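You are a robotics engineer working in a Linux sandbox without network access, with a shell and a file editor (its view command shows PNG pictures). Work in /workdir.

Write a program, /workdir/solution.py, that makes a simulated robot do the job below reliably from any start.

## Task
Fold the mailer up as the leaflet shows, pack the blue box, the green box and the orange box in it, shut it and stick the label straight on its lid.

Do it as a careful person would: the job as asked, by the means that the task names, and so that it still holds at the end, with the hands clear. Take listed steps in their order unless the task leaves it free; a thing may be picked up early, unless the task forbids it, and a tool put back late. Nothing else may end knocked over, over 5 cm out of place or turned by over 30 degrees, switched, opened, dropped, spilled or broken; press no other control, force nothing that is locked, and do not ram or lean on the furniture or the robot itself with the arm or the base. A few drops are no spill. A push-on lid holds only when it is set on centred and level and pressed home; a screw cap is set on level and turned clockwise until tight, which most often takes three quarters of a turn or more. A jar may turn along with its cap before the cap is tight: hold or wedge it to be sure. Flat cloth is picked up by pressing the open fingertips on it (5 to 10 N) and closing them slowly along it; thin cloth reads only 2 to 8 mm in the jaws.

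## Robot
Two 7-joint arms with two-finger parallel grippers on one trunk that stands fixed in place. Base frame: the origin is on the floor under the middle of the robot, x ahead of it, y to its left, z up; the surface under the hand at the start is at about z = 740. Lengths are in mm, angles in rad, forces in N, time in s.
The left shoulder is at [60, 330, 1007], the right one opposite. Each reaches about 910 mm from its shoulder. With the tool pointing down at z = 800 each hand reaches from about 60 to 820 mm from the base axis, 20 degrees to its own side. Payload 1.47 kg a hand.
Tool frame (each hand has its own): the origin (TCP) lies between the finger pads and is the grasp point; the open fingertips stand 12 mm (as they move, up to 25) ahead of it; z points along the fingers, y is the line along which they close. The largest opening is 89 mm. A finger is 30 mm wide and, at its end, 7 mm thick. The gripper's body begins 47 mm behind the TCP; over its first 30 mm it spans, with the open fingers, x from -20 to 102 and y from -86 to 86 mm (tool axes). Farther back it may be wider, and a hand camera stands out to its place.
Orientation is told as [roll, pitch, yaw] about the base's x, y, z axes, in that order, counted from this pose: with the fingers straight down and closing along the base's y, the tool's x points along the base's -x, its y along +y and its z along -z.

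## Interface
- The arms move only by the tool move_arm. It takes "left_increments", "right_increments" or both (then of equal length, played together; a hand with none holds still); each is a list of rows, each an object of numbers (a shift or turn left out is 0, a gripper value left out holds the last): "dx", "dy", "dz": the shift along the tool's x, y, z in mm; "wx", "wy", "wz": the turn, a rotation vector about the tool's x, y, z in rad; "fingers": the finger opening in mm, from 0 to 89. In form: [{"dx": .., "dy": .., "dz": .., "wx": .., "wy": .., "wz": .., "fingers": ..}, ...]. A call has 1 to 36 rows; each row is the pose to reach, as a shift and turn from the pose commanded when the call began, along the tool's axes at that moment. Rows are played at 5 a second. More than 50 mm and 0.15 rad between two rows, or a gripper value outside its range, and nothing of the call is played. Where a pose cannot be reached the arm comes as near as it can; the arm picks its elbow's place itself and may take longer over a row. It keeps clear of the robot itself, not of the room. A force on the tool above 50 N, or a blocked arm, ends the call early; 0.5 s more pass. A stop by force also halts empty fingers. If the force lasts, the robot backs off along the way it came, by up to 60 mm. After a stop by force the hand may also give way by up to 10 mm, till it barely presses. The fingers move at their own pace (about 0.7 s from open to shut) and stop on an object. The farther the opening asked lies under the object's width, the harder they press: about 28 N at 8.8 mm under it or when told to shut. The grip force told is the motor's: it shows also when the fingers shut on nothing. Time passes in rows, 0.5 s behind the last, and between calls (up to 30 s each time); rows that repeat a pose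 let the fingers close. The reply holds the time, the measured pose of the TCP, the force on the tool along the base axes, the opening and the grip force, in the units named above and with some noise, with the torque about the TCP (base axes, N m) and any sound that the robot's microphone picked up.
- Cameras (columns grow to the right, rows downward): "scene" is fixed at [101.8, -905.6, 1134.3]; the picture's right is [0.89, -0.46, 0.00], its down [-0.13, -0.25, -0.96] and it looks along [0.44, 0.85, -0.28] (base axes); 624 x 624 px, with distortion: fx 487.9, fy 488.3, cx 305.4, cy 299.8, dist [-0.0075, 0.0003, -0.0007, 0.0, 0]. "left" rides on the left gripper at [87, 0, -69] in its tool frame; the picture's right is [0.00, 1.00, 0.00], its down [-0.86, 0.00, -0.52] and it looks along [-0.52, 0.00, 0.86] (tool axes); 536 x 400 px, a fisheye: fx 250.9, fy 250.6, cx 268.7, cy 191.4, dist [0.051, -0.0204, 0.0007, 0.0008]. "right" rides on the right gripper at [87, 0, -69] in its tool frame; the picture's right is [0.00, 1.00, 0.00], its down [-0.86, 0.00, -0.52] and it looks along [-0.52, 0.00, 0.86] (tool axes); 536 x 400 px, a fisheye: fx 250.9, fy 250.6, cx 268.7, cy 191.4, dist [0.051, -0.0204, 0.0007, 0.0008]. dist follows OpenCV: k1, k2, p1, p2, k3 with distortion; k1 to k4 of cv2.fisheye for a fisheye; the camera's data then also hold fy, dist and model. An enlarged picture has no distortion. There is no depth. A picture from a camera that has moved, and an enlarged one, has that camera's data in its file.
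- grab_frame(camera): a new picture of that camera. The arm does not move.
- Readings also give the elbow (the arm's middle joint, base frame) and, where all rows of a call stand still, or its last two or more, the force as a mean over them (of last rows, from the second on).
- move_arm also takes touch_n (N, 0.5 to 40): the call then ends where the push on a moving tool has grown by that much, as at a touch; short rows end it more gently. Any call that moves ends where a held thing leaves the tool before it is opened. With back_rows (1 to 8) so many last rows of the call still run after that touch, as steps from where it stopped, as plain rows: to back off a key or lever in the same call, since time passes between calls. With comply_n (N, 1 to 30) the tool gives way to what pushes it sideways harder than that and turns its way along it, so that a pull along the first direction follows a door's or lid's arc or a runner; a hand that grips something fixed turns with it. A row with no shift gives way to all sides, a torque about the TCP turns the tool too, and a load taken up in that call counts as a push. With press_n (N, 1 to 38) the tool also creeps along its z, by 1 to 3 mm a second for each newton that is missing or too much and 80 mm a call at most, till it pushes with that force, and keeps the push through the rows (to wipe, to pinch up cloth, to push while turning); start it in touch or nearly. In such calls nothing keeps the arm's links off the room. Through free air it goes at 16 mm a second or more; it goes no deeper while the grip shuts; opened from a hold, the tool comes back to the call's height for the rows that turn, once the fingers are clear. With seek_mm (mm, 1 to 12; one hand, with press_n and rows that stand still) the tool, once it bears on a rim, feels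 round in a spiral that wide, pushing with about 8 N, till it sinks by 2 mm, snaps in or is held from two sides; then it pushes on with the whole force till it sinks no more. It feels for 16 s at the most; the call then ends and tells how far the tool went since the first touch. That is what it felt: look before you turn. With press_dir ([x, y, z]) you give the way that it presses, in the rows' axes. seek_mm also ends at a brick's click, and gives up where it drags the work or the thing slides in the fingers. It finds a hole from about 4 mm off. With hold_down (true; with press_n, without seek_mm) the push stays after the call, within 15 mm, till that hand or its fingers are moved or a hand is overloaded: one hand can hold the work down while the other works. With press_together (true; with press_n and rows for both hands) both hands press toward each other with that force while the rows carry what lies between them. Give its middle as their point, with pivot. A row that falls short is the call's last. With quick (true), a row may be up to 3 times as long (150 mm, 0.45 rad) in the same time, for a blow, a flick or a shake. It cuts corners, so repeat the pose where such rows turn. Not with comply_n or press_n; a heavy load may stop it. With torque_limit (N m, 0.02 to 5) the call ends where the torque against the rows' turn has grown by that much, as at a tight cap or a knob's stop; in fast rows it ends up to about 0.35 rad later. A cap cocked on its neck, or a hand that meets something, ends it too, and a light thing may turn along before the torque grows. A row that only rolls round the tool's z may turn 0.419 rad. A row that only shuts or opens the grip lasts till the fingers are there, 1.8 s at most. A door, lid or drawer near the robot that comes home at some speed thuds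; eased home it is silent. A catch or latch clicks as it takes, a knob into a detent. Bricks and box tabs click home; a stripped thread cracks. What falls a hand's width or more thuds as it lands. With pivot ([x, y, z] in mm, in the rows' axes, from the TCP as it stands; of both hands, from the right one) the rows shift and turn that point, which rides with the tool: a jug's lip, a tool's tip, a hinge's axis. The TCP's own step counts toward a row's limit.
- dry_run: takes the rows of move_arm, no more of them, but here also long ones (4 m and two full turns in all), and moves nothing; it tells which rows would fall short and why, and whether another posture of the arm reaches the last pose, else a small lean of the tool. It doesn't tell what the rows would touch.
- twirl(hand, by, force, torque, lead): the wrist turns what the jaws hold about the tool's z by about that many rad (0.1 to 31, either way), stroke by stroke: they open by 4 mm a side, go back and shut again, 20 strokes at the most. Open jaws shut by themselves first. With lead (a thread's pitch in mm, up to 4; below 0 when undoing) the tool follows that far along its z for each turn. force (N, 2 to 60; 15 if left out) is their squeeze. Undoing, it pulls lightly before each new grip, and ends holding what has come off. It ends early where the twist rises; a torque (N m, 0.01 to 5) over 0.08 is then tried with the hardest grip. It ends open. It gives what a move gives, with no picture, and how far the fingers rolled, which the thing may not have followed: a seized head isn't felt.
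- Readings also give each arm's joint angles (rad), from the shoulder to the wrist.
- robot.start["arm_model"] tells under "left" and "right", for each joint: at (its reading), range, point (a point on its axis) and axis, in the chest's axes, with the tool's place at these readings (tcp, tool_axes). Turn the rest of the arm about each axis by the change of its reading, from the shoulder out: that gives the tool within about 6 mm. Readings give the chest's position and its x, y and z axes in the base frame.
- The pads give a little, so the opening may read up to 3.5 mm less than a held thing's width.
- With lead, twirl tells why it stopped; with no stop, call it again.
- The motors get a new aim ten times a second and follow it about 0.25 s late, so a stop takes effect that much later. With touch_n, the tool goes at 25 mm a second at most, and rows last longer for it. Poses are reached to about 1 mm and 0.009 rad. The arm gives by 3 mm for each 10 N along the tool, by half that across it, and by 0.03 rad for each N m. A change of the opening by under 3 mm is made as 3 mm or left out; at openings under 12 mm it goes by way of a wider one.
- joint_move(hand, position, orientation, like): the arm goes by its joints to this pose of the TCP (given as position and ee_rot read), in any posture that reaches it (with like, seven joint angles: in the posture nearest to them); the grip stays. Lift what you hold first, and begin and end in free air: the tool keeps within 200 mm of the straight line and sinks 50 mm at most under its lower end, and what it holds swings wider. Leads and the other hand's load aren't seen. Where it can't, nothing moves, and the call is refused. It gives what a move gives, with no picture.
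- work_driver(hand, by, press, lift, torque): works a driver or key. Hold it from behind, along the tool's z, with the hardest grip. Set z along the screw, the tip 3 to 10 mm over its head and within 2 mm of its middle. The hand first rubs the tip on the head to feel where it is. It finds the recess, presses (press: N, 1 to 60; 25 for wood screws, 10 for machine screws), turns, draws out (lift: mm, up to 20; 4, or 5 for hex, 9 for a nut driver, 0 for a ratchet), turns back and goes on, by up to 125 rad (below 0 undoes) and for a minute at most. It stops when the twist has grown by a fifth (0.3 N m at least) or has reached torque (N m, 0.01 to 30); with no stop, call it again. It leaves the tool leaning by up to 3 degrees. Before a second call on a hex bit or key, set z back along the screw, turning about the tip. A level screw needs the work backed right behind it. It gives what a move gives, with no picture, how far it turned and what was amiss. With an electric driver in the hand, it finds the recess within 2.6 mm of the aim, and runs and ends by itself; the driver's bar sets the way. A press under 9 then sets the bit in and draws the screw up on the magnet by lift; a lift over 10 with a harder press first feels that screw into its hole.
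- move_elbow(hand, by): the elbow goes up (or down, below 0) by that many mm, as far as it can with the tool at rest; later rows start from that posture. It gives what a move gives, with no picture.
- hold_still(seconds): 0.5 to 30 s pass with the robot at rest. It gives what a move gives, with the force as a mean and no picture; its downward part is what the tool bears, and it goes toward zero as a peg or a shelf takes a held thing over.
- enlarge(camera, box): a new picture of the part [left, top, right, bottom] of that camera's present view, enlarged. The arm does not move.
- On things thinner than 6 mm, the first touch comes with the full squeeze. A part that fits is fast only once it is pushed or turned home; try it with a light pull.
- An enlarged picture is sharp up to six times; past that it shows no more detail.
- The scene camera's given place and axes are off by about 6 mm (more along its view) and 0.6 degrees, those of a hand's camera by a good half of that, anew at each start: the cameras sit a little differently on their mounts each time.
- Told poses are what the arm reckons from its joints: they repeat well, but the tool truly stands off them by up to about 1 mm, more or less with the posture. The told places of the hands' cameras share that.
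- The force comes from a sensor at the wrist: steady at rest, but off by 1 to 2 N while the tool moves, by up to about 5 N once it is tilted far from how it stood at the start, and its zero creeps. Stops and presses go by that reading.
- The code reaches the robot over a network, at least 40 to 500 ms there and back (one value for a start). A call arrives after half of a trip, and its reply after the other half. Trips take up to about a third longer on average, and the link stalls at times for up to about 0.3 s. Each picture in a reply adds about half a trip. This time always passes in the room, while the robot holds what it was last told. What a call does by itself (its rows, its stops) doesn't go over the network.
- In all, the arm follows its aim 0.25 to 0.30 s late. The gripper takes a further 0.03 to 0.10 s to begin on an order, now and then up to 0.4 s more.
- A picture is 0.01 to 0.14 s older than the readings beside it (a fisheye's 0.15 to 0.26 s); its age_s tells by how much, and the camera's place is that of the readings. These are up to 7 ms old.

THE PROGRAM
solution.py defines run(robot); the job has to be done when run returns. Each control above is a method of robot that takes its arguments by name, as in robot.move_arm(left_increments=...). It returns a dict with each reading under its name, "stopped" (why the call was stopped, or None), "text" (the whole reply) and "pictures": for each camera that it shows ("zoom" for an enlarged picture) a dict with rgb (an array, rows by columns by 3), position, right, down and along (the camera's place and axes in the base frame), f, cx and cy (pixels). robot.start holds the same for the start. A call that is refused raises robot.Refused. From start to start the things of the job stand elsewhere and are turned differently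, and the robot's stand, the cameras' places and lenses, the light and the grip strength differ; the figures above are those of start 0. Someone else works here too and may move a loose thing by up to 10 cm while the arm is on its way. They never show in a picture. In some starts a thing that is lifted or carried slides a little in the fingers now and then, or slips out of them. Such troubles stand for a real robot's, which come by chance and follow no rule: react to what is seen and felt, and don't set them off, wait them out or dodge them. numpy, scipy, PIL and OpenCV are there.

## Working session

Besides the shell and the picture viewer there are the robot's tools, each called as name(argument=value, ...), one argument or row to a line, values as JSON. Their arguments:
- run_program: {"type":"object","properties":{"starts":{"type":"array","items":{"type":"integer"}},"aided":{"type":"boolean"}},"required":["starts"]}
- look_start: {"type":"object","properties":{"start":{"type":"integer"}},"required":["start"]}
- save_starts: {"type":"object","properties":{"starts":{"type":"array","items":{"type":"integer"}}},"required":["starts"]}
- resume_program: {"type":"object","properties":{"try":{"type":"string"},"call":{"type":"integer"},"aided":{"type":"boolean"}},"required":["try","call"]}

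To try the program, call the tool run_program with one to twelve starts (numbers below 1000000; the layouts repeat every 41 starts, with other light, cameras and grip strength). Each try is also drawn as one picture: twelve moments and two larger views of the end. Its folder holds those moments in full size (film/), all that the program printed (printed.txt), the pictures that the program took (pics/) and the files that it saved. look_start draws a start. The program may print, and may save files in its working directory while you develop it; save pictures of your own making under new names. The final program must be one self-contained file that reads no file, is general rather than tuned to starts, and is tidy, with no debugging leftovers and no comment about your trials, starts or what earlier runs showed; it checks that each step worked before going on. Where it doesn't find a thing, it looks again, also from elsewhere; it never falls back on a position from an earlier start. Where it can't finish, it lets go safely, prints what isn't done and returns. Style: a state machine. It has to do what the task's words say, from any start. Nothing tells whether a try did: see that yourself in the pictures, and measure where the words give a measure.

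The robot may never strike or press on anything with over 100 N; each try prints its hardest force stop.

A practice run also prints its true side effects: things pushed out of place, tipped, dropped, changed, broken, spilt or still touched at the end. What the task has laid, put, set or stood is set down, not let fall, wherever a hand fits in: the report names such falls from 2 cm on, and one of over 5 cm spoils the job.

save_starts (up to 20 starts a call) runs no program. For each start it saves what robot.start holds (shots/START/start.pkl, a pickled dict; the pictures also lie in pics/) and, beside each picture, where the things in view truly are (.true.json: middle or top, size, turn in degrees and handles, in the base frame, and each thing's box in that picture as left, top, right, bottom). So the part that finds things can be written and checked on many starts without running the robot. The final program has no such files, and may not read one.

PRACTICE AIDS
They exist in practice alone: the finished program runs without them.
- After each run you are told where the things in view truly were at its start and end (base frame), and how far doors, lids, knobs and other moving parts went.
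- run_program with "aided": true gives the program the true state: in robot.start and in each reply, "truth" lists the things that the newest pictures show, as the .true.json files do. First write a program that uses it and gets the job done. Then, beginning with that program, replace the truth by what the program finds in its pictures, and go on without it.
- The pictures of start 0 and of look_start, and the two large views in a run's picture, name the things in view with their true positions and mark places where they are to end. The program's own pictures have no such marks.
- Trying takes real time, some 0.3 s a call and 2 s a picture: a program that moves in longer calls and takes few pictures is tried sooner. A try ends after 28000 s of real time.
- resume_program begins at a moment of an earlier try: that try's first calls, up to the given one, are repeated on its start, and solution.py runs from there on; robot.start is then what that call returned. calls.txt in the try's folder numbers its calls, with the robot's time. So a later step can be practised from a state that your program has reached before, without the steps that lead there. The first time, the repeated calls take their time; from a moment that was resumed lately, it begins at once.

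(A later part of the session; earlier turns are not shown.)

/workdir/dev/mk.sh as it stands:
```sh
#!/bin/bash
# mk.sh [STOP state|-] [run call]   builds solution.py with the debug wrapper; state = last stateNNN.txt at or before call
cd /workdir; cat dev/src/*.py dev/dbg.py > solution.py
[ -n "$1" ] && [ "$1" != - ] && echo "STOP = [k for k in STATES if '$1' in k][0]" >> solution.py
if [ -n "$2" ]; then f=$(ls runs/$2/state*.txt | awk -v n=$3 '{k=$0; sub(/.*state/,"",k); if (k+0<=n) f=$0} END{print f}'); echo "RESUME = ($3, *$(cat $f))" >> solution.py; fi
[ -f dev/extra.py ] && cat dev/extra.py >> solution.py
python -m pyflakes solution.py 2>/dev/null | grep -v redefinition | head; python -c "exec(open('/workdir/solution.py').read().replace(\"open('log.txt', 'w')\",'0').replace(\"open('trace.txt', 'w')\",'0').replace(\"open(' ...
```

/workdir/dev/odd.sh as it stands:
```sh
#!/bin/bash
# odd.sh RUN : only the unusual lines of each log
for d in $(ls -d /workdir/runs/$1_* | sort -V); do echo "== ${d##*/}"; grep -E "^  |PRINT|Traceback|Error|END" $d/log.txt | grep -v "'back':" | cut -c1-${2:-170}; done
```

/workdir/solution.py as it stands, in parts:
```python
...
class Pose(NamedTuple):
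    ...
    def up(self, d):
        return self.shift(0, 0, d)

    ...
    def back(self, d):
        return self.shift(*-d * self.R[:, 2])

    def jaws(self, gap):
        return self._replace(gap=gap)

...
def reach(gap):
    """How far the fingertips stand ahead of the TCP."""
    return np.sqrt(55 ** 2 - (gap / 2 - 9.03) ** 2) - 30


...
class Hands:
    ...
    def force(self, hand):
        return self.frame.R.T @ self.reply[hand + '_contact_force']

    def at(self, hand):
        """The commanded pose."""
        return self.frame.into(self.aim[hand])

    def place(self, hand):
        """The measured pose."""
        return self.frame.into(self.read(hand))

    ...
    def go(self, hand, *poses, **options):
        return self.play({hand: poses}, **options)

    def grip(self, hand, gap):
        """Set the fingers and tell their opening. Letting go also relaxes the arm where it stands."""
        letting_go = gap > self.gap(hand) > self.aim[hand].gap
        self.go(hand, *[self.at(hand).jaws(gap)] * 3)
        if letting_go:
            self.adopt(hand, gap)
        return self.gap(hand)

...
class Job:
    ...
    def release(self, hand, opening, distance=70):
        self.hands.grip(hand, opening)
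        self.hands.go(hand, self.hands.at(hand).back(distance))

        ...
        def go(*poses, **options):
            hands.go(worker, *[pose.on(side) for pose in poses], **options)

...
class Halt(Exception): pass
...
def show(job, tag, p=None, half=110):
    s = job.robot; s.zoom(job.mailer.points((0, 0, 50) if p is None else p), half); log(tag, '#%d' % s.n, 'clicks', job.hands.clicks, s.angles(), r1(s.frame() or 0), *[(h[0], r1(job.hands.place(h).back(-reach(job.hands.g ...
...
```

```bash
cd /workdir; dev/odd.sh 076 | grep -v "False False cam"
```

```text
== 076_start1028
  box #30 orange True [3.8, 0.9, -0.7] cam z311
  box #30 blue True [-5.3, -1.6, -0.6] cam z311
  look #199 True 0.67 365 [-2.9, 2.5, -0.1]  
  NOTE #348 move_arm seat_tab:1656 ['heard: click']
  NOTE #379 move_arm seat_tab:1656 ['heard: click']
  box #422 green True [4.4, 2.6, 0.3] cam z185
  box #422 orange True [-3.4, -3.7, -1.4] cam z185
  box #425 green True [5.2, 2.4, 0.3] cam z118
  box #425 orange True [-4.0, -3.9, -1.3] cam z118
  box #450 green True [3.7, 2.7, -0.9] cam z185
  box #453 green True [4.2, 3.1, -1.0] cam z117
  box #473 green True [4.0, 2.3, -1.2] cam z395
  box #473 blue True [3.9, 0.5, 1.7] cam z395
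  box #502 green True [4.8, 3.3, 1.8] cam z395
  box #502 orange True [4.1, 1.1, 1.9] cam z395
  look #559 True 0.65 261 [-3.0, 2.6, -0.4]  
  held right seen [0.9, 0.5] 1.4 true [1.0, -1.4, 56.8] 0.0 grip [-0.9, 0.5, -0.0] [1, 1, 0]
END t1420 #673 {'blue': [50, 7, 11, 91], 'green': [-51, 7, 11, 89], 'orange': [-1, 9, 11, 89], 'label': [20, -2, 72, -2]}
== 076_start1043
  agree -0.99 of 636
  agree -0.99 of 634
  agree -0.99 of 627
PRINT Trying to fold the front wall and the tuck flap: the fold has not taken.
  look #146 True 0.79 148 [4.0, -2.7, 1.1]  
  look #164 True 0.67 129 [-0.7, 3.9, -0.2]  
  NOTE #366 move_arm seat_tab:1656 ['heard: click']
  NOTE #397 move_arm seat_tab:1656 ['heard: click']
  box #520 green True [3.8, 0.3, 1.1] cam z395
  held right seen [1.1, -0.2] 0.3 true [1.7, -1.6, 57.6] -0.6 grip [0.0, 1.0, -0.0] [-1, 0, 0]
END t1535 #692 {'blue': [51, 7, 11, -89], 'green': [-50, 9, 11, 90], 'orange': [0, 10, 11, -90], 'label': [21, 0, 72, -1]}
== 076_start1047
  NOTE #358 move_arm seat_tab:1656 ['heard: click']
  NOTE #389 move_arm seat_tab:1656 ['heard: click']
  held right seen [1.1, -2.6] 0.5 true [0.6, -1.4, 57.0] -0.9 grip [-0.9, 0.5, -0.0] [1, 1, 0]
END t1398 #683 {'blue': [52, 5, 11, 90], 'green': [-51, 4, 11, -91], 'orange': [0, 4, 11, -91], 'label': [19, -1, 72, -1]}
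== 076_start1048
  NOTE #342 move_arm seat_tab:1660 ['heard: click']
  NOTE #382 move_arm seat_tab:1656 ['heard: click']
PRINT Trying to pack the boxes: the orange box has slipped from the fingers.
  held right seen [0.9, -1.1] 1.9 true [0.2, -0.3, 57.5] 0.6 grip [-0.9, 0.5, -0.0] [1, 1, 0]
END t1460 #701 {'blue': [51, 6, 11, -89], 'green': [-51, 4, 11, 89], 'orange': [0, 4, 11, 90], 'label': [20, 0, 72, -2]}
== 076_start1049
  agree -1.00 of 486
  agree -0.77 of 252
  agree -0.90 of 174
PRINT Trying to fold the front wall and the tuck flap: the fold has not taken.
  NOTE #394 move_arm seat_tab:1656 ['heard: click']
  NOTE #425 move_arm seat_tab:1656 ['heard: click']
  box #496 orange True [-4.2, -1.5, -0.9] cam z184
  box #527 orange True [-3.6, -1.5, 0.1] cam z117
  box #547 green True [3.9, 0.9, 1.4] cam z395
  box #547 orange True [-3.6, -1.0, 2.0] cam z395
  box #547 blue True [3.7, -0.3, 0.6] cam z395
  look #633 True 0.77 247 [1.0, 3.8, 0.0]  
  held right seen [1.0, -1.9] 0.2 true [-0.0, -2.4, 57.3] -0.9 grip [0.7, 0.7, -0.0] [-1, 1, 0]
END t1455 #719 {'blue': [50, 7, 11, 90], 'green': [-52, 6, 11, 91], 'orange': [-2, 5, 11, -89], 'label': [18, -1, 72, -1]}
== 076_start1050
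  box #36 blue True [-2.0, 3.7, 0.1] cam z184
  box #36 orange True [-3.7, 1.6, -0.2] cam z184
  box #39 blue True [-1.7, 3.6, 0.6] cam z117
  box #39 orange True [-4.3, 0.6, -1.9] cam z117
  box #39 green True [-4.0, 1.9, 0.6] cam z117
  NOTE #84 move_arm fold:1515 ['right hand out of reach, approached as far as the arm can: row 8 (row 8: the arm is stretched; short by 11.0 mm and 0.0 rad)']
  NOTE #85 move_arm fold:1515 ['right hand out of reach, approached as far as the arm can: row 1 (row 1: the arm is stretched; short by 11.0 mm and 0.0 rad)']
  NOTE #333 move_arm seat_tab:1656 ['heard: click']
  NOTE #364 move_arm seat_tab:1656 ['heard: click']
  box #407 orange True [0.8, 3.8, 0.2] cam z185
  box #435 orange True [-1.6, 7.2, 3.3] cam z184
  box #438 orange True [-2.0, 4.3, 4.0] cam z118
  box #466 orange True [-3.8, 1.7, 0.6] cam z118
  held right seen [-0.3, -3.0] 0.1 true [-0.8, -1.4, 57.1] -1.4 grip [0.4, 0.9, -0.0] [-1, 0, 0]
END t1549 #659 {'blue': [55, 6, 11, 91], 'green': [-49, 4, 11, -90], 'orange': [2, 5, 11, -91], 'label': [21, 2, 72, -1]}
== 076_start1051
  look #110 True 0.76 184 [-0.4, -3.9, -0.6]  
  look #121 True 0.73 108 [-2.5, -2.8, -0.8]  
  NOTE #348 move_arm seat_tab:1656 ['heard: click']
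  NOTE #379 move_arm seat_tab:1656 ['heard: click']
  held right seen [1.2, -1.2] 0.8 true [1.4, 0.3, 58.0] -0.3 grip [-0.9, 0.3, -0.0] [0, 1, 0]
END t1636 #670 {'blue': [52, 7, 11, -89], 'green': [-50, 5, 11, 90], 'orange': [1, 6, 11, 91], 'label': [20, -2, 72, -1]}
== 076_start1052
PRINT Trying to make room: the blue box has slipped from the fingers.
  box #62 blue True [3.6, 3.0, -1.1] cam z118
  NOTE #364 move_arm seat_tab:1660 ['heard: click']
  NOTE #401 move_arm seat_tab:1660 ['heard: click']
  box #446 green True [4.2, 0.7, 1.1] cam z118
  held right seen [1.4, -2.1] 0.1 true [0.5, -1.7, 57.4] -0.2 grip [0.7, 0.7, -0.0] [-1, 1, 0]
END t1414 #695 {'blue': [53, 7, 11, 90], 'green': [-49, 6, 11, 90], 'orange': [1, 8, 11, 90], 'label': [20, 0, 72, -1]}
== 076_start1053
  NOTE #352 move_arm seat_tab:1656 ['heard: click']
  NOTE #383 move_arm seat_tab:1656 ['heard: click']
  held right seen [0.4, -0.2] 1.3 true [0.6, -1.3, 58.7] -0.1 grip [-0.9, 0.5, -0.0] [1, 1, 0]
END t1506 #683 {'blue': [51, 7, 11, -90], 'green': [-51, 8, 11, 90], 'orange': [0, 9, 11, -91], 'label': [20, -1, 72, -2]}
== 076_start1054
  NOTE #336 move_arm seat_tab:1660 ['heard: click']
  NOTE #372 move_arm seat_tab:1656 ['heard: click']
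  held right seen [0.2, -1.9] 0.8 true [-0.0, -1.0, 59.2] -0.3 grip [-0.9, 0.3, -0.0] [0, 1, 0]
END t1481 #666 {'blue': [52, 8, 11, 90], 'green': [-51, 9, 11, -90], 'orange': [0, 5, 11, -90], 'label': [20, -1, 72, -2]}
== 076_start1055
  box #33 blue True [-3.0, 2.2, 3.7] cam z184
  NOTE #345 move_arm seat_tab:1656 ['heard: click']
  NOTE #377 move_arm seat_tab:1660 ['heard: click']
  held right seen [1.2, -0.1] 1.1 true [1.1, -0.1, 58.3] 0.0 grip [-0.9, 0.3, -0.0] [0, 1, 0]
END t1432 #668 {'blue': [52, 8, 11, -89], 'green': [-50, 5, 11, 90], 'orange': [0, 6, 11, -90], 'label': [20, -3, 72, -1]}
== 076_start1056
PRINT Trying to make room: the orange box has slipped from the fingers.
  NOTE #367 move_arm seat_tab:1653 ['heard: click']
  NOTE #402 move_arm seat_tab:1656 ['heard: click']
  held right seen [-0.1, -0.5] 0.4 true [-0.5, -0.9, 58.4] -0.5 grip [-0.9, 0.3, -0.0] [0, 1, 0]
END t1610 #694 {'blue': [52, 8, 11, -90], 'green': [-51, 8, 11, 91], 'orange': [0, 7, 11, 90], 'label': [21, -1, 72, -1]}
```

```bash
cd /workdir; for d in runs/07[246]_start*; do echo -n "${d##*/} "; grep -E "lock the left side #" $d/log.txt | tail -1 | cut -c1-170; done
```

```text
072_start1025 lock the left side #351-387 t783 F16 lfe=90 liw=90 low=90 lwt=89 rfe=90 riw=96 row=90 rwt=84 [403, 137, -90]
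072_start1026 lock the left side #351-388 t762 F21 lfe=90 liw=87 low=90 lwt=93 rfe=90 riw=95 row=90 rwt=84 [402, 93, -89]
072_start1027 lock the left side #364-400 t780 F16 lfe=90 liw=90 low=90 lwt=89 rfe=89 riw=93 row=90 rwt=86 [404, 170, -90]
072_start1028 lock the left side #370-405 t829 F15 lfe=90 liw=90 low=90 lwt=89 rfe=89 riw=90 row=90 rwt=89 [404, 93, -89]
072_start1029 lock the left side #361-397 t752 F19 lfe=90 liw=89 low=90 lwt=91 rfe=89 riw=94 row=90 rwt=86 [405, 137, -89]
072_start1030 lock the left side #358-394 t814 F16 lfe=89 liw=88 low=90 lwt=92 rfe=90 riw=102 row=90 rwt=78 [409, 96, -90]
072_start1031 lock the left side #352-388 t797 F19 lfe=90 liw=88 low=90 lwt=91 rfe=90 riw=96 row=90 rwt=83 [399, 95, -88]
072_start1032 lock the left side #348-388 t896 F26 lfe=90 liw=88 low=90 lwt=92 rfe=90 riw=95 row=90 rwt=84 [401, 100, -90]
072_start1033 lock the left side #347-383 t908 F18 lfe=90 liw=88 low=90 lwt=92 rfe=90 riw=96 row=90 rwt=83 [403, 95, -90]
072_start1034 lock the left side #364-399 t917 F16 lfe=90 liw=90 low=90 lwt=90 rfe=89 riw=92 row=90 rwt=88 [404, 95, -90]
072_start1035 lock the left side #350-386 t797 F18 lfe=90 liw=88 low=90 lwt=92 rfe=90 riw=98 row=90 rwt=81 [403, 115, -89]
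072_start1036 lock the left side #355-391 t794 F18 lfe=90 liw=87 low=90 lwt=92 rfe=90 riw=97 row=90 rwt=82 [402, 89, -90]
074_start1028 lock the left side #349-385 t794 F15 lfe=90 liw=89 low=90 lwt=90 rfe=89 riw=89 row=90 rwt=90 [408, 93, -89]
074_start1029 lock the left side #361-396 t765 F16 lfe=90 liw=91 low=90 lwt=89 rfe=90 riw=98 row=90 rwt=81 [406, 136, -90]
074_start1037 lock the left side #381-417 t933 F16 lfe=90 liw=90 low=90 lwt=90 rfe=90 riw=96 row=90 rwt=83 [401, 95, -90]
074_start1038 lock the left side #351-386 t804 F15 lfe=90 liw=90 low=90 lwt=89 rfe=90 riw=93 row=90 rwt=86 [400, 92, -89]
074_start1039 lock the left side #345-381 t817 F16 lfe=89 liw=89 low=90 lwt=90 rfe=89 riw=88 row=90 rwt=91 [402, 97, -88]
074_start1040 lock the left side #329-369 t816 F27 lfe=90 liw=86 low=90 lwt=93 rfe=89 riw=90 row=90 rwt=89 [406, 93, -90]
074_start1041 lock the left side #351-386 t840 F16 lfe=90 liw=90 low=90 lwt=90 rfe=89 riw=89 row=90 rwt=90 [407, 157, -91]
074_start1042 lock the left side #346-383 t882 F19 lfe=90 liw=89 low=90 lwt=90 rfe=89 riw=90 row=90 rwt=89 [406, 97, -91]
074_start1043 lock the left side #331-365 t795 F16 lfe=90 liw=92 low=90 lwt=88 rfe=90 riw=98 row=90 rwt=81 [404, 89, -89]
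074_start1044 lock the left side #354-389 t791 F16 lfe=90 liw=90 low=90 lwt=89 rfe=90 riw=96 row=90 rwt=84 [404, 95, -91]
074_start1045 lock the left side #329-369 t753 F28 lfe=89 liw=86 low=90 lwt=93 rfe=89 riw=90 row=90 rwt=90 [403, 95, -90]
074_start1046 lock the left side #345-381 t869 F16 lfe=90 liw=90 low=90 lwt=89 rfe=90 riw=94 row=90 rwt=86 [399, 92, -88]
076_start1028 lock the left side #354-390 t802 F15 lfe=90 liw=88 low=90 lwt=92 rfe=89 riw=90 row=90 rwt=90 [404, 95, -89]
076_start1043 lock the left side #372-408 t888 F17 lfe=90 liw=88 low=90 lwt=91 rfe=90 riw=98 row=90 rwt=82 [406, 91, -89]
076_start1047 lock the left side #364-401 t804 F18 lfe=90 liw=88 low=90 lwt=92 rfe=89 riw=93 row=90 rwt=86 [398, 95, -90]
076_start1048 lock the left side #348-388 t804 F25 lfe=90 liw=87 low=90 lwt=92 rfe=90 riw=97 row=90 rwt=83 [400, 93, -90]
076_start1049 lock the left side #400-435 t863 F16 lfe=90 liw=90 low=90 lwt=89 rfe=89 riw=93 row=90 rwt=87 [405, 94, -89]
076_start1050 lock the left side #339-375 t866 F16 lfe=90 liw=89 low=90 lwt=90 rfe=90 riw=99 row=90 rwt=80 [405, 90, -89]
076_start1051 lock the left side #354-390 t942 F20 lfe=90 liw=88 low=90 lwt=91 rfe=90 riw=99 row=90 rwt=81 [405, 93, -91]
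076_start1052 lock the left side #375-411 t819 F16 lfe=90 liw=89 low=90 lwt=90 rfe=89 riw=92 row=90 rwt=88 [404, 117, -90]
076_start1053 lock the left side #358-393 t853 F15 lfe=90 liw=90 low=90 lwt=89 rfe=90 riw=96 row=90 rwt=84 [408, 94, -91]
076_start1054 lock the left side #347-382 t830 F15 lfe=90 liw=90 low=90 lwt=90 rfe=89 riw=90 row=90 rwt=89 [403, 103, -89]
076_start1055 lock the left side #351-388 t818 F19 lfe=90 liw=86 low=90 lwt=93 rfe=89 riw=93 row=90 rwt=87 [402, 94, -90]
076_start1056 lock the left side #377-413 t938 F16 lfe=89 liw=89 low=90 lwt=91 rfe=89 riw=91 row=90 rwt=88 [416, 94, -84]
```

```bash
cd /workdir && grep -n "seat_tab" runs/076_start1051/trace.txt | cut -c1-200; echo; grep -n "seat_tab" runs/076_start1053/trace.txt | cut -c1-200; echo; grep -n "seat_tab" runs/076_start1054/trace.txt | cut -c1-200
```

```text
367:#336 t834 m seat_tab:1655 l p[-89.5, 18.2, 46.8] F[-1, -2, 12] g3.2/25 r* p[90.3, 5.4, 52.7] F[0, 0, -1] g14.4/0
368:#337 t836 m seat_tab:1656 l p[-89.4, 18.3, 46.8] F[0, -1, 10] g3.2/25 r* p[90.0, 5.4, 46.1] F[1, 0, 2] g14.4/0
369:#338 t837 m seat_tab:1660 l p[-89.4, 18.3, 46.8] F[-1, -2, 11] g3.2/25 r* p[89.6, 5.4, 45.8] F[3, -1, 5] g14.4/0
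370:#339 t838 m seat_tab:1660 l p[-89.5, 18.3, 46.8] F[0, -2, 11] g3.2/24 r* p[89.6, 5.2, 45.6] F[3, -2, 8] g14.4/0
371:#340 t839 m seat_tab:1660 l p[-89.5, 18.3, 46.8] F[0, -2, 11] g3.2/25 r* p[89.4, 5.2, 45.4] F[4, -2, 10] g14.4/0
372:#341 t840 m seat_tab:1660 l p[-89.5, 18.4, 46.8] F[0, -2, 10] g3.2/25 r* p[88.9, 5.0, 45.2] F[7, -3, 16] g14.4/0
373:#342 t842 m seat_tab:1660 l p[-89.5, 18.4, 46.8] F[-1, -1, 10] g3.2/24 r* p[88.6, 5.0, 45.0] F[8, -3, 18] g14.4/0
374:#343 t843 m seat_tab:1660 l p[-89.6, 18.4, 46.7] F[0, -2, 10] g3.2/25 r* p[88.5, 4.9, 44.8] F[7, -2, 20] g14.4/0
375:#344 t844 m seat_tab:1660 l p[-89.6, 18.4, 46.7] F[-1, -1, 10] g3.2/26 r* p[88.2, 4.9, 44.7] F[7, -2, 22] g14.4/0
376:#345 t845 m seat_tab:1660 l p[-89.6, 18.5, 46.7] F[-1, -1, 10] g3.2/25 r* p[88.0, 4.9, 44.5] F[10, -3, 27] g14.4/0
378:#347 t850 m seat_tab:1655 l p[-89.7, 18.5, 46.7] F[-1, -2, 11] g3.2/24 r* p[90.3, 4.7, 44.5] F[1, 1, 0] g14.4/0
379:#348 t851 m seat_tab:1656 l p[-89.7, 18.5, 46.7] F[0, 0, 9] g3.2/25 r* p[87.7, 5.3, 43.2] F[9, -3, 24] g14.4/0 heard: click
380:##   NOTE #348 move_arm seat_tab:1656 ['heard: click']
381:#349 t853 m seat_tab:1665 l p[-90.0, 18.5, 46.6] F[-1, -2, 10] g3.2/26 r* p[87.7, 5.0, 49.4] F[3, 0, -2] g14.8/1
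410:#378 t926 m seat_tab:1655 l* p[-90.8, 4.7, 54.0] F[0, 0, 2] g13.7/0 r p[89.6, 7.0, 65.7] F[1, -1, 6] g9.6/28
411:#379 t928 m seat_tab:1656 l* p[-89.6, 5.1, 45.2] F[1, -1, 4] g13.7/0 r p[89.5, 7.0, 65.7] F[1, -1, 8] g9.6/28 heard: click
412:##   NOTE #379 move_arm seat_tab:1656 ['heard: click']
413:#380 t929 m seat_tab:1660 l* p[-89.4, 5.1, 45.0] F[0, -1, 6] g13.7/0 r p[89.5, 7.0, 65.7] F[1, -1, 7] g9.6/28
414:#381 t930 m seat_tab:1660 l* p[-89.4, 4.9, 44.4] F[0, -2, 9] g13.7/0 r p[89.5, 7.0, 65.6] F[1, -1, 7] g9.6/29
415:#382 t931 m seat_tab:1660 l* p[-89.1, 4.9, 43.9] F[0, -2, 12] g13.7/0 r p[89.5, 7.0, 65.6] F[0, 0, 5] g9.6/28
416:#383 t932 m seat_tab:1660 l* p[-89.0, 4.9, 43.7] F[0, -3, 15] g13.7/1 r p[89.5, 7.1, 65.6] F[1, -1, 7] g9.6/28
417:#384 t934 m seat_tab:1660 l* p[-88.9, 4.9, 43.3] F[-2, -1, 19] g13.7/2 r p[89.5, 7.1, 65.5] F[0, 0, 6] g9.6/28
418:#385 t935 m seat_tab:1665 l* p[-88.3, 4.6, 60.5] F[-2, -1, 1] g13.7/1 r p[89.9, 7.1, 65.5] F[1, 0, 6] g9.6/28

369:#341 t755 m seat_tab:1655 l p[-89.6, 18.6, 47.3] F[0, -3, 12] g3.2/25 r* p[90.2, 5.8, 53.0] F[0, 0, 0] g14.4/0
370:#342 t757 m seat_tab:1656 l p[-89.5, 18.7, 47.3] F[0, -2, 12] g3.2/25 r* p[90.5, 5.1, 46.1] F[2, 0, 4] g14.4/0
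371:#343 t758 m seat_tab:1660 l p[-89.5, 18.7, 47.3] F[0, -2, 11] g3.2/24 r* p[90.0, 5.1, 45.8] F[2, 0, 7] g14.4/0
372:#344 t759 m seat_tab:1660 l p[-89.5, 18.7, 47.3] F[0, -2, 11] g3.2/25 r* p[89.7, 5.1, 45.2] F[4, -2, 11] g14.4/0
373:#345 t760 m seat_tab:1660 l p[-89.6, 18.7, 47.3] F[0, -2, 11] g3.2/25 r* p[89.4, 5.1, 44.9] F[7, -3, 14] g14.4/0
374:#346 t761 m seat_tab:1660 l p[-89.6, 18.8, 47.3] F[0, -1, 11] g3.2/24 r* p[89.3, 5.1, 44.8] F[6, -2, 16] g14.4/0
375:#347 t762 m seat_tab:1660 l p[-89.6, 18.8, 47.3] F[0, -1, 11] g3.2/25 r* p[89.1, 5.0, 44.6] F[7, -3, 19] g14.4/0
376:#348 t763 m seat_tab:1660 l p[-89.6, 18.8, 47.3] F[0, -1, 11] g3.2/25 r* p[88.8, 5.0, 44.4] F[8, -4, 21] g14.4/0
377:#349 t764 m seat_tab:1660 l p[-89.7, 18.9, 47.3] F[0, -1, 10] g3.2/25 r* p[88.5, 5.0, 44.3] F[10, -5, 26] g14.4/0
379:#351 t768 m seat_tab:1655 l p[-89.8, 19.0, 47.3] F[0, -1, 9] g3.2/25 r* p[89.6, 4.7, 44.6] F[0, 0, 1] g14.4/0
380:#352 t769 m seat_tab:1656 l p[-89.8, 19.0, 47.3] F[0, -1, 8] g3.2/25 r* p[87.7, 5.3, 43.0] F[5, -3, 20] g14.4/0 heard: click
381:##   NOTE #352 move_arm seat_tab:1656 ['heard: click']
382:#353 t771 m seat_tab:1665 l p[-89.8, 19.0, 47.2] F[0, -1, 9] g3.2/24 r* p[87.6, 6.4, 50.3] F[0, 0, 0] g14.4/0
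411:#382 t840 m seat_tab:1655 l* p[-91.4, 5.0, 54.5] F[1, 0, 0] g13.6/0 r p[88.8, 6.3, 65.1] F[1, -1, 6] g9.6/28
412:#383 t842 m seat_tab:1656 l* p[-89.6, 5.5, 45.0] F[0, -1, 4] g13.6/0 r p[88.8, 6.3, 65.1] F[1, -1, 7] g9.6/28 heard: click
413:##   NOTE #383 move_arm seat_tab:1656 ['heard: click']
414:#384 t843 m seat_tab:1660 l* p[-89.3, 5.4, 44.7] F[0, -1, 7] g13.6/1 r p[88.8, 6.3, 65.1] F[1, 0, 6] g9.6/28
415:#385 t844 m seat_tab:1660 l* p[-88.9, 5.5, 44.0] F[-1, -1, 9] g14.0/2 r p[88.8, 6.3, 65.1] F[1, 0, 6] g9.6/28
416:#386 t845 m seat_tab:1660 l* p[-89.0, 5.4, 43.6] F[-1, -2, 12] g14.0/1 r p[88.8, 6.3, 65.1] F[0, 0, 5] g9.6/27
417:#387 t846 m seat_tab:1660 l* p[-89.0, 5.3, 43.2] F[-1, -2, 15] g14.0/0 r p[88.8, 6.3, 65.1] F[0, 0, 6] g9.6/28
418:#388 t847 m seat_tab:1665 l* p[-87.9, 4.8, 59.3] F[-2, -1, -1] g14.0/1 r p[89.6, 6.4, 64.9] F[1, -1, 6] g9.6/28

361:#334 t741 m seat_tab:1655 l p[-88.7, 19.5, 47.5] F[-1, -3, 15] g2.7/25 r* p[90.3, 5.9, 53.0] F[0, 0, 1] g14.4/0
362:#335 t743 m seat_tab:1656 l p[-88.6, 19.5, 47.4] F[-1, -3, 15] g2.7/25 r* p[90.0, 5.4, 45.4] F[0, 1, 3] g14.4/0
363:#336 t744 m seat_tab:1660 l p[-88.6, 19.4, 47.4] F[-1, -4, 14] g2.7/26 r* p[89.6, 5.3, 45.0] F[0, 0, 5] g14.4/0 heard: click
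364:##   NOTE #336 move_arm seat_tab:1660 ['heard: click']
365:#337 t745 m seat_tab:1660 l p[-88.6, 19.4, 47.3] F[-1, -3, 13] g2.7/25 r* p[89.3, 5.4, 44.6] F[1, 0, 7] g14.4/0
366:#338 t746 m seat_tab:1660 l p[-88.6, 19.4, 47.3] F[-1, -3, 13] g2.7/25 r* p[88.9, 5.2, 43.8] F[1, -1, 10] g14.4/0
367:#339 t747 m seat_tab:1660 l p[-88.6, 19.4, 47.3] F[-1, -3, 13] g2.7/24 r* p[88.7, 5.1, 43.5] F[2, -1, 12] g14.4/0
368:#340 t748 m seat_tab:1660 l p[-88.6, 19.4, 47.3] F[-1, -3, 13] g2.7/25 r* p[88.3, 5.2, 43.4] F[3, -1, 15] g14.4/0
369:#341 t749 m seat_tab:1660 l p[-88.7, 19.5, 47.3] F[-1, -3, 12] g2.7/25 r* p[88.2, 5.1, 43.2] F[2, 0, 17] g14.4/0
370:#342 t750 m seat_tab:1665 l p[-88.8, 19.6, 47.3] F[-1, -3, 14] g2.7/24 r* p[88.1, 4.3, 61.7] F[0, 0, 1] g14.4/0
399:#371 t817 m seat_tab:1655 l* p[-91.7, 4.7, 54.5] F[-1, 0, 0] g14.4/0 r p[88.4, 6.4, 65.6] F[0, -1, 9] g9.5/28
400:#372 t819 m seat_tab:1656 l* p[-90.0, 5.2, 44.9] F[-1, -1, 4] g14.4/0 r p[88.3, 6.4, 65.6] F[0, -1, 10] g9.5/28 heard: click
401:##   NOTE #372 move_arm seat_tab:1656 ['heard: click']
402:#373 t820 m seat_tab:1660 l* p[-89.5, 5.1, 44.5] F[-1, -1, 7] g14.4/0 r p[88.3, 6.4, 65.6] F[-1, 0, 7] g9.5/29
403:#374 t820 m seat_tab:1660 l* p[-89.8, 5.1, 44.0] F[0, -1, 10] g14.4/0 r p[88.3, 6.4, 65.6] F[-1, 0, 8] g9.5/28
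404:#375 t821 m seat_tab:1660 l* p[-89.6, 5.1, 43.6] F[-1, -2, 13] g14.4/0 r p[88.3, 6.4, 65.6] F[-1, -1, 8] g9.5/28
405:#376 t822 m seat_tab:1660 l* p[-89.2, 5.0, 43.3] F[-1, -2, 15] g14.4/0 r p[88.3, 6.4, 65.6] F[-1, 0, 7] g9.5/28
406:#377 t823 m seat_tab:1665 l* p[-88.4, 4.9, 59.8] F[-2, -1, 0] g14.8/1 r p[88.7, 6.5, 65.6] F[0, -1, 8] g9.5/28
```

```bash
cd /workdir && cat > dev/extra.py <<'EOF'

def EXPERIMENT(job):
    hands = job.hands
    job.clicks_before = {'left': 0, 'right': 0}
    show(job, 'begin')
    hand = 'right'
    hands.grip(hand, 14)
    show(job, 'opened')
    hands.go(hand, hands.at(hand).up(22 - hands.at(hand).back(-reach(14)).p[2]), step=2)
    for _ in range(12):
        show(job, 'press')
        if hands.force(hand)[2] > 32:
            break
        hands.go(hand, hands.at(hand).up(-1.5))
    hands.go(hand, hands.place(hand).up(18).jaws(14))
    show(job, 'lifted')
    job.release('right', 30); job.release('left', 26)
    show(job, 'released')
    raise Halt()
EOF
sed -n 395,425p runs/076_start1051/trace.txt | cut -c1-150; dev/mk.sh - 076_start1051 385; tail -c 300 solution.py | head -c 100; ls runs/076_start1051/state3*
```

```text
#363 t883 j retire:1324 l* p[-355.0, -68.1, 340.0] F[0, -1, 1] g88.8/0 r p[544.1, -57.6, 340.0] F[0, 0, -1] g88.8/0 [-0.5, -0.6, 0.1, 2.2, 0.0, 1.5, 2
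#364 t885 m retire:1324 l* p[-354.7, -67.7, 340.1] F[0, -1, 1] g88.8/0 r p[544.1, -57.6, 340.1] F[0, 0, -1] g88.8/0
#365 t889 j take:1337 l p[-355.5, -67.5, 340.0] F[0, -1, 1] g88.8/0 r* p[89.7, -30.3, 320.2] F[0, 0, -1] g88.8/0 [0.7, -0.3, 0.3, 2.2, -0.3, 1.0, -2.0
#366 t891 m take:1337 l p[-355.6, -67.5, 340.1] F[0, -1, 1] g88.8/0 r* p[90.4, -30.2, 137.2] F[0, 0, -1] g27.6/0
#367 t892 m take:1338 l p[-355.5, -67.6, 340.0] F[-1, -1, 1] g88.8/0 r* p[89.6, 6.4, 66.2] F[0, 0, -1] g27.6/0
#368 t894 m pinch:1332 l p[-355.6, -67.5, 340.1] F[0, -1, 1] g88.8/0 r* p[90.7, 5.9, 65.9] F[0, 0, -1] g9.6/28
#369 t895 m fold_left_side:1673 l p[-355.4, -67.6, 340.1] F[0, -1, 0] g88.8/0 r* p[90.5, 5.9, 65.9] F[2, -1, 3] g9.6/28
#370 t902 j roll_side:1629 l* p[-268.4, 12.2, 320.0] F[1, 0, 1] g88.8/0 r p[90.2, 5.9, 65.9] F[1, -1, 3] g9.6/28 [-1.8, 1.4, 2.1, 2.1, -0.6, 1.6, -2.6
#371 t904 m roll_side:1629 l* p[-268.7, 11.9, 47.4] F[1, 0, 2] g0.0/23 r p[90.2, 6.0, 65.9] F[1, -1, 4] g9.6/28
#372 t906 m roll_side:1631 l p[-268.7, 11.6, 47.8] F[1, 0, 2] g0.0/23 r* p[102.3, 6.4, 65.0] F[0, -1, 4] g9.6/28
#373 t908 m roll_side:1632 l* p[-242.8, 11.9, 45.8] F[1, 0, 2] g0.0/23 r p[102.4, 6.4, 65.0] F[0, -1, 4] g9.6/28
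#374 t910 m roll_side:1633 l p[-242.9, 12.1, 46.0] F[0, 0, 1] g0.0/22 r* p[90.2, 6.6, 65.7] F[3, -1, 7] g9.6/28
#375 t916 m roll_side:1634 l* p[-42.4, 1.3, 112.1] F[0, -1, 3] g0.0/22 r p[89.6, 6.9, 65.9] F[0, -1, 7] g9.6/28
#376 t922 m roll_side:1636 l* p[-90.8, 4.8, 54.0] F[-3, -2, 5] g9.6/18 r p[89.5, 6.9, 65.8] F[2, -1, 8] g9.6/28
#377 t923 m pinch:1332 l* p[-90.7, 4.8, 53.9] F[-3, -2, 5] g9.2/17 r p[89.5, 7.0, 65.7] F[1, -1, 7] g9.6/28
#378 t926 m seat_tab:1655 l* p[-90.8, 4.7, 54.0] F[0, 0, 2] g13.7/0 r p[89.6, 7.0, 65.7] F[1, -1, 6] g9.6/28
#379 t928 m seat_tab:1656 l* p[-89.6, 5.1, 45.2] F[1, -1, 4] g13.7/0 r p[89.5, 7.0, 65.7] F[1, -1, 8] g9.6/28 heard: click
##   NOTE #379 move_arm seat_tab:1656 ['heard: click']
#380 t929 m seat_tab:1660 l* p[-89.4, 5.1, 45.0] F[0, -1, 6] g13.7/0 r p[89.5, 7.0, 65.7] F[1, -1, 7] g9.6/28
#381 t930 m seat_tab:1660 l* p[-89.4, 4.9, 44.4] F[0, -2, 9] g13.7/0 r p[89.5, 7.0, 65.6] F[1, -1, 7] g9.6/29
#382 t931 m seat_tab:1660 l* p[-89.1, 4.9, 43.9] F[0, -2, 12] g13.7/0 r p[89.5, 7.0, 65.6] F[0, 0, 5] g9.6/28
#383 t932 m seat_tab:1660 l* p[-89.0, 4.9, 43.7] F[0, -3, 15] g13.7/1 r p[89.5, 7.1, 65.6] F[1, -1, 7] g9.6/28
#384 t934 m seat_tab:1660 l* p[-88.9, 4.9, 43.3] F[-2, -1, 19] g13.7/2 r p[89.5, 7.1, 65.5] F[0, 0, 6] g9.6/28
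#385 t935 m seat_tab:1665 l* p[-88.3, 4.6, 60.5] F[-2, -1, 1] g13.7/1 r p[89.9, 7.1, 65.5] F[1, 0, 6] g9.6/28
#386 t937 m release:1342 l p[-87.5, 4.6, 60.6] F[0, -1, 2] g13.7/0 r* p[90.3, 6.6, 65.3] F[0, 0, -1] g29.6/0
#387 t939 m release:1343 l p[-87.4, 4.5, 60.6] F[0, 0, 2] g13.7/0 r* p[90.2, -24.7, 125.0] F[0, 0, -1] g29.6/0
#388 t940 m release:1342 l* p[-87.6, 4.6, 60.6] F[0, 0, 2] g25.6/0 r p[90.2, -24.7, 124.8] F[0, 0, -1] g29.6/0
#389 t942 m release:1343 l* p[-87.8, -25.6, 124.0] F[0, 0, 2] g25.6/0 r p[90.3, -24.7, 124.8] F[0, 0, -1] g29.6/0
## lock the left side #354-390 t942 F20 lfe=90 liw=88 low=90 lwt=91 rfe=90 riw=99 row=90 rwt=81 [405, 93, -91]
#391 t945 m retire:1324 l p[-88.6, -25.1, 123.9] F[0, 0, 2] g25.6/0 r* p[89.9, -25.5, 320.6] F[0, 0, -1] g29.6/0
#392 t951 j retire:1324 l p[-88.7, -25.1, 123.9] F[0, 0, 1] g25.6/0 r* p[544.2, -56.6, 339.9] F[0, 0, -1] g29.6/0 [-0.5, -0.6, 0.1, 2.2, 0.0, 1.5, 2.7
  show(job, 'press')
        if hands.force(hand)[2] > 32:
            break
        hands.go(hand, runs/076_start1051/state307.txt
runs/076_start1051/state317.txt
runs/076_start1051/state354.txt
runs/076_start1051/state361.txt
runs/076_start1051/state390.txt
runs/076_start1051/state398.txt
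```

resume_program(
  try="076_start1051",
  call=385,
  aided=true,
)

```text
start 1051: the program ran to its end; ended at 970 s after 33 calls; force stops 0; side effects: none; picture: runs/077_start1051/film.png
truly, at the start (base frame, mm): mailer middle [509.0, -77.0, 741.0], turned 93.0 degrees; blue box middle [558.0, 295.0, 748.0], turned 78.0 degrees; mailer inside top [505.0, -77.0, 743.0], turned 93.0 degrees; green box middle [640.0, 157.0, 748.0], turned 1.0 degrees; orange box middle [402.0, 125.0, 748.0], turned -129.0 degrees; label middle [380.0, -357.0, 800.0], turned -92.0 degrees; mailer left inner wall middle [518.0, -282.0, 741.0], turned to -0.0 degrees (shut 90.0, open 0.0); mailer left wall top middle [516.0, -244.0, 741.0], turned to -0.0 degrees (shut 90.0, open 0.0); mailer left outer wall middle [515.0, -206.0, 741.0], turned to -0.0 degrees (shut 90.0, open 0.0); mailer left front ear middle [599.0, -185.0, 741.0], turned to -0.0 degrees (shut 90.0, open 0.0); label feeder middle [428.0, -359.0, 775.0], turned -92.0 degrees; mailer left back ear middle [428.0, -193.0, 741.0], turned to 0.0 degrees (shut 90.0, open 0.0); mailer right inner wall middle [500.0, 129.0, 741.0], turned to -0.0 degrees (shut 90.0, open 0.0); mailer right wall top middle [501.0, 91.0, 741.0], turned to -0.0 degrees (shut 90.0, open 0.0); mailer leaflet middle [785.0, -427.0, 873.0], turned -97.0 degrees; mailer front wall middle [595.0, -73.0, 741.0], turned to 0.0 degrees (shut 90.0, open 0.0)
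truly, at the end (base frame, mm): mailer middle [406.0, 92.0, 741.0], turned -91.0 degrees; blue box middle [600.0, 370.0, 748.0], turned 180.0 degrees; mailer inside top [410.0, 92.0, 743.0], turned -91.0 degrees; green box middle [660.0, 300.0, 748.0], turned 0.0 degrees; orange box middle [721.0, 369.0, 748.0], turned 0.0 degrees; label middle [380.0, -357.0, 800.0], turned -92.0 degrees; mailer right wall top middle [405.0, 2.0, 812.0], turned to 94.1 degrees (shut 90.0, open 0.0); mailer left wall top middle [407.0, 183.0, 812.0], turned to 90.7 degrees (shut 90.0, open 0.0); mailer right lid wing middle [457.0, -16.0, 862.0], turned to 0.3 degrees (shut 90.0, open 0.0); mailer left lid wing middle [459.0, 200.0, 862.0], turned to 0.2 degrees (shut 90.0, open 0.0); mailer right front ear middle [376.0, 3.0, 776.0], turned to 89.5 degrees (shut 90.0, open 0.0); mailer right inner wall middle [405.0, 6.0, 777.0], turned to 85.3 degrees (shut 90.0, open 0.0); mailer right outer wall middle [405.0, -1.0, 777.0], turned to 89.6 degrees (shut 90.0, open 0.0); mailer left front ear middle [378.0, 183.0, 776.0], turned to 89.4 degrees (shut 90.0, open 0.0); mailer left inner wall middle [407.0, 179.0, 778.0], turned to 88.7 degrees (shut 90.0, open 0.0); mailer left outer wall middle [407.0, 186.0, 777.0], turned to 89.6 degrees (shut 90.0, open 0.0)
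truly, parts that move: mailer left inner wall turns from 90 (shut) to 0 (open) degrees: -0 at the start, -0 to 109.7 on the way, 88.7 at the end; mailer left wall top turns from 90 (shut) to 0 (open) degrees: -0 at the start, -0 to 91.4 on the way, 90.7 at the end; mailer left outer wall turns from 90 (shut) to 0 (open) degrees: -0 at the start, -0 to 90.3 on the way, 89.6 at the end; mailer left front ear turns from 90 (shut) to 0 (open) degrees: -0 at the start, -6 to 156.9 on the way, 89.4 at the end; mailer left back ear turns from 90 (shut) to 0 (open) degrees: 0 at the start, 0 to 167.9 on the way, 89.6 at the end; mailer right inner wall turns from 90 (shut) to 0 (open) degrees: -0 at the start, -0 to 110.2 on the way, 85.3 at the end; mailer right wall top turns from 90 (shut) to 0 (open) degrees: -0 at the start, -0 to 94.2 on the way, 94.1 at the end; mailer front wall turns from 90 (shut) to 0 (open) degrees: 0 at the start, 0 to 138 on the way, 88.5 at the end
```

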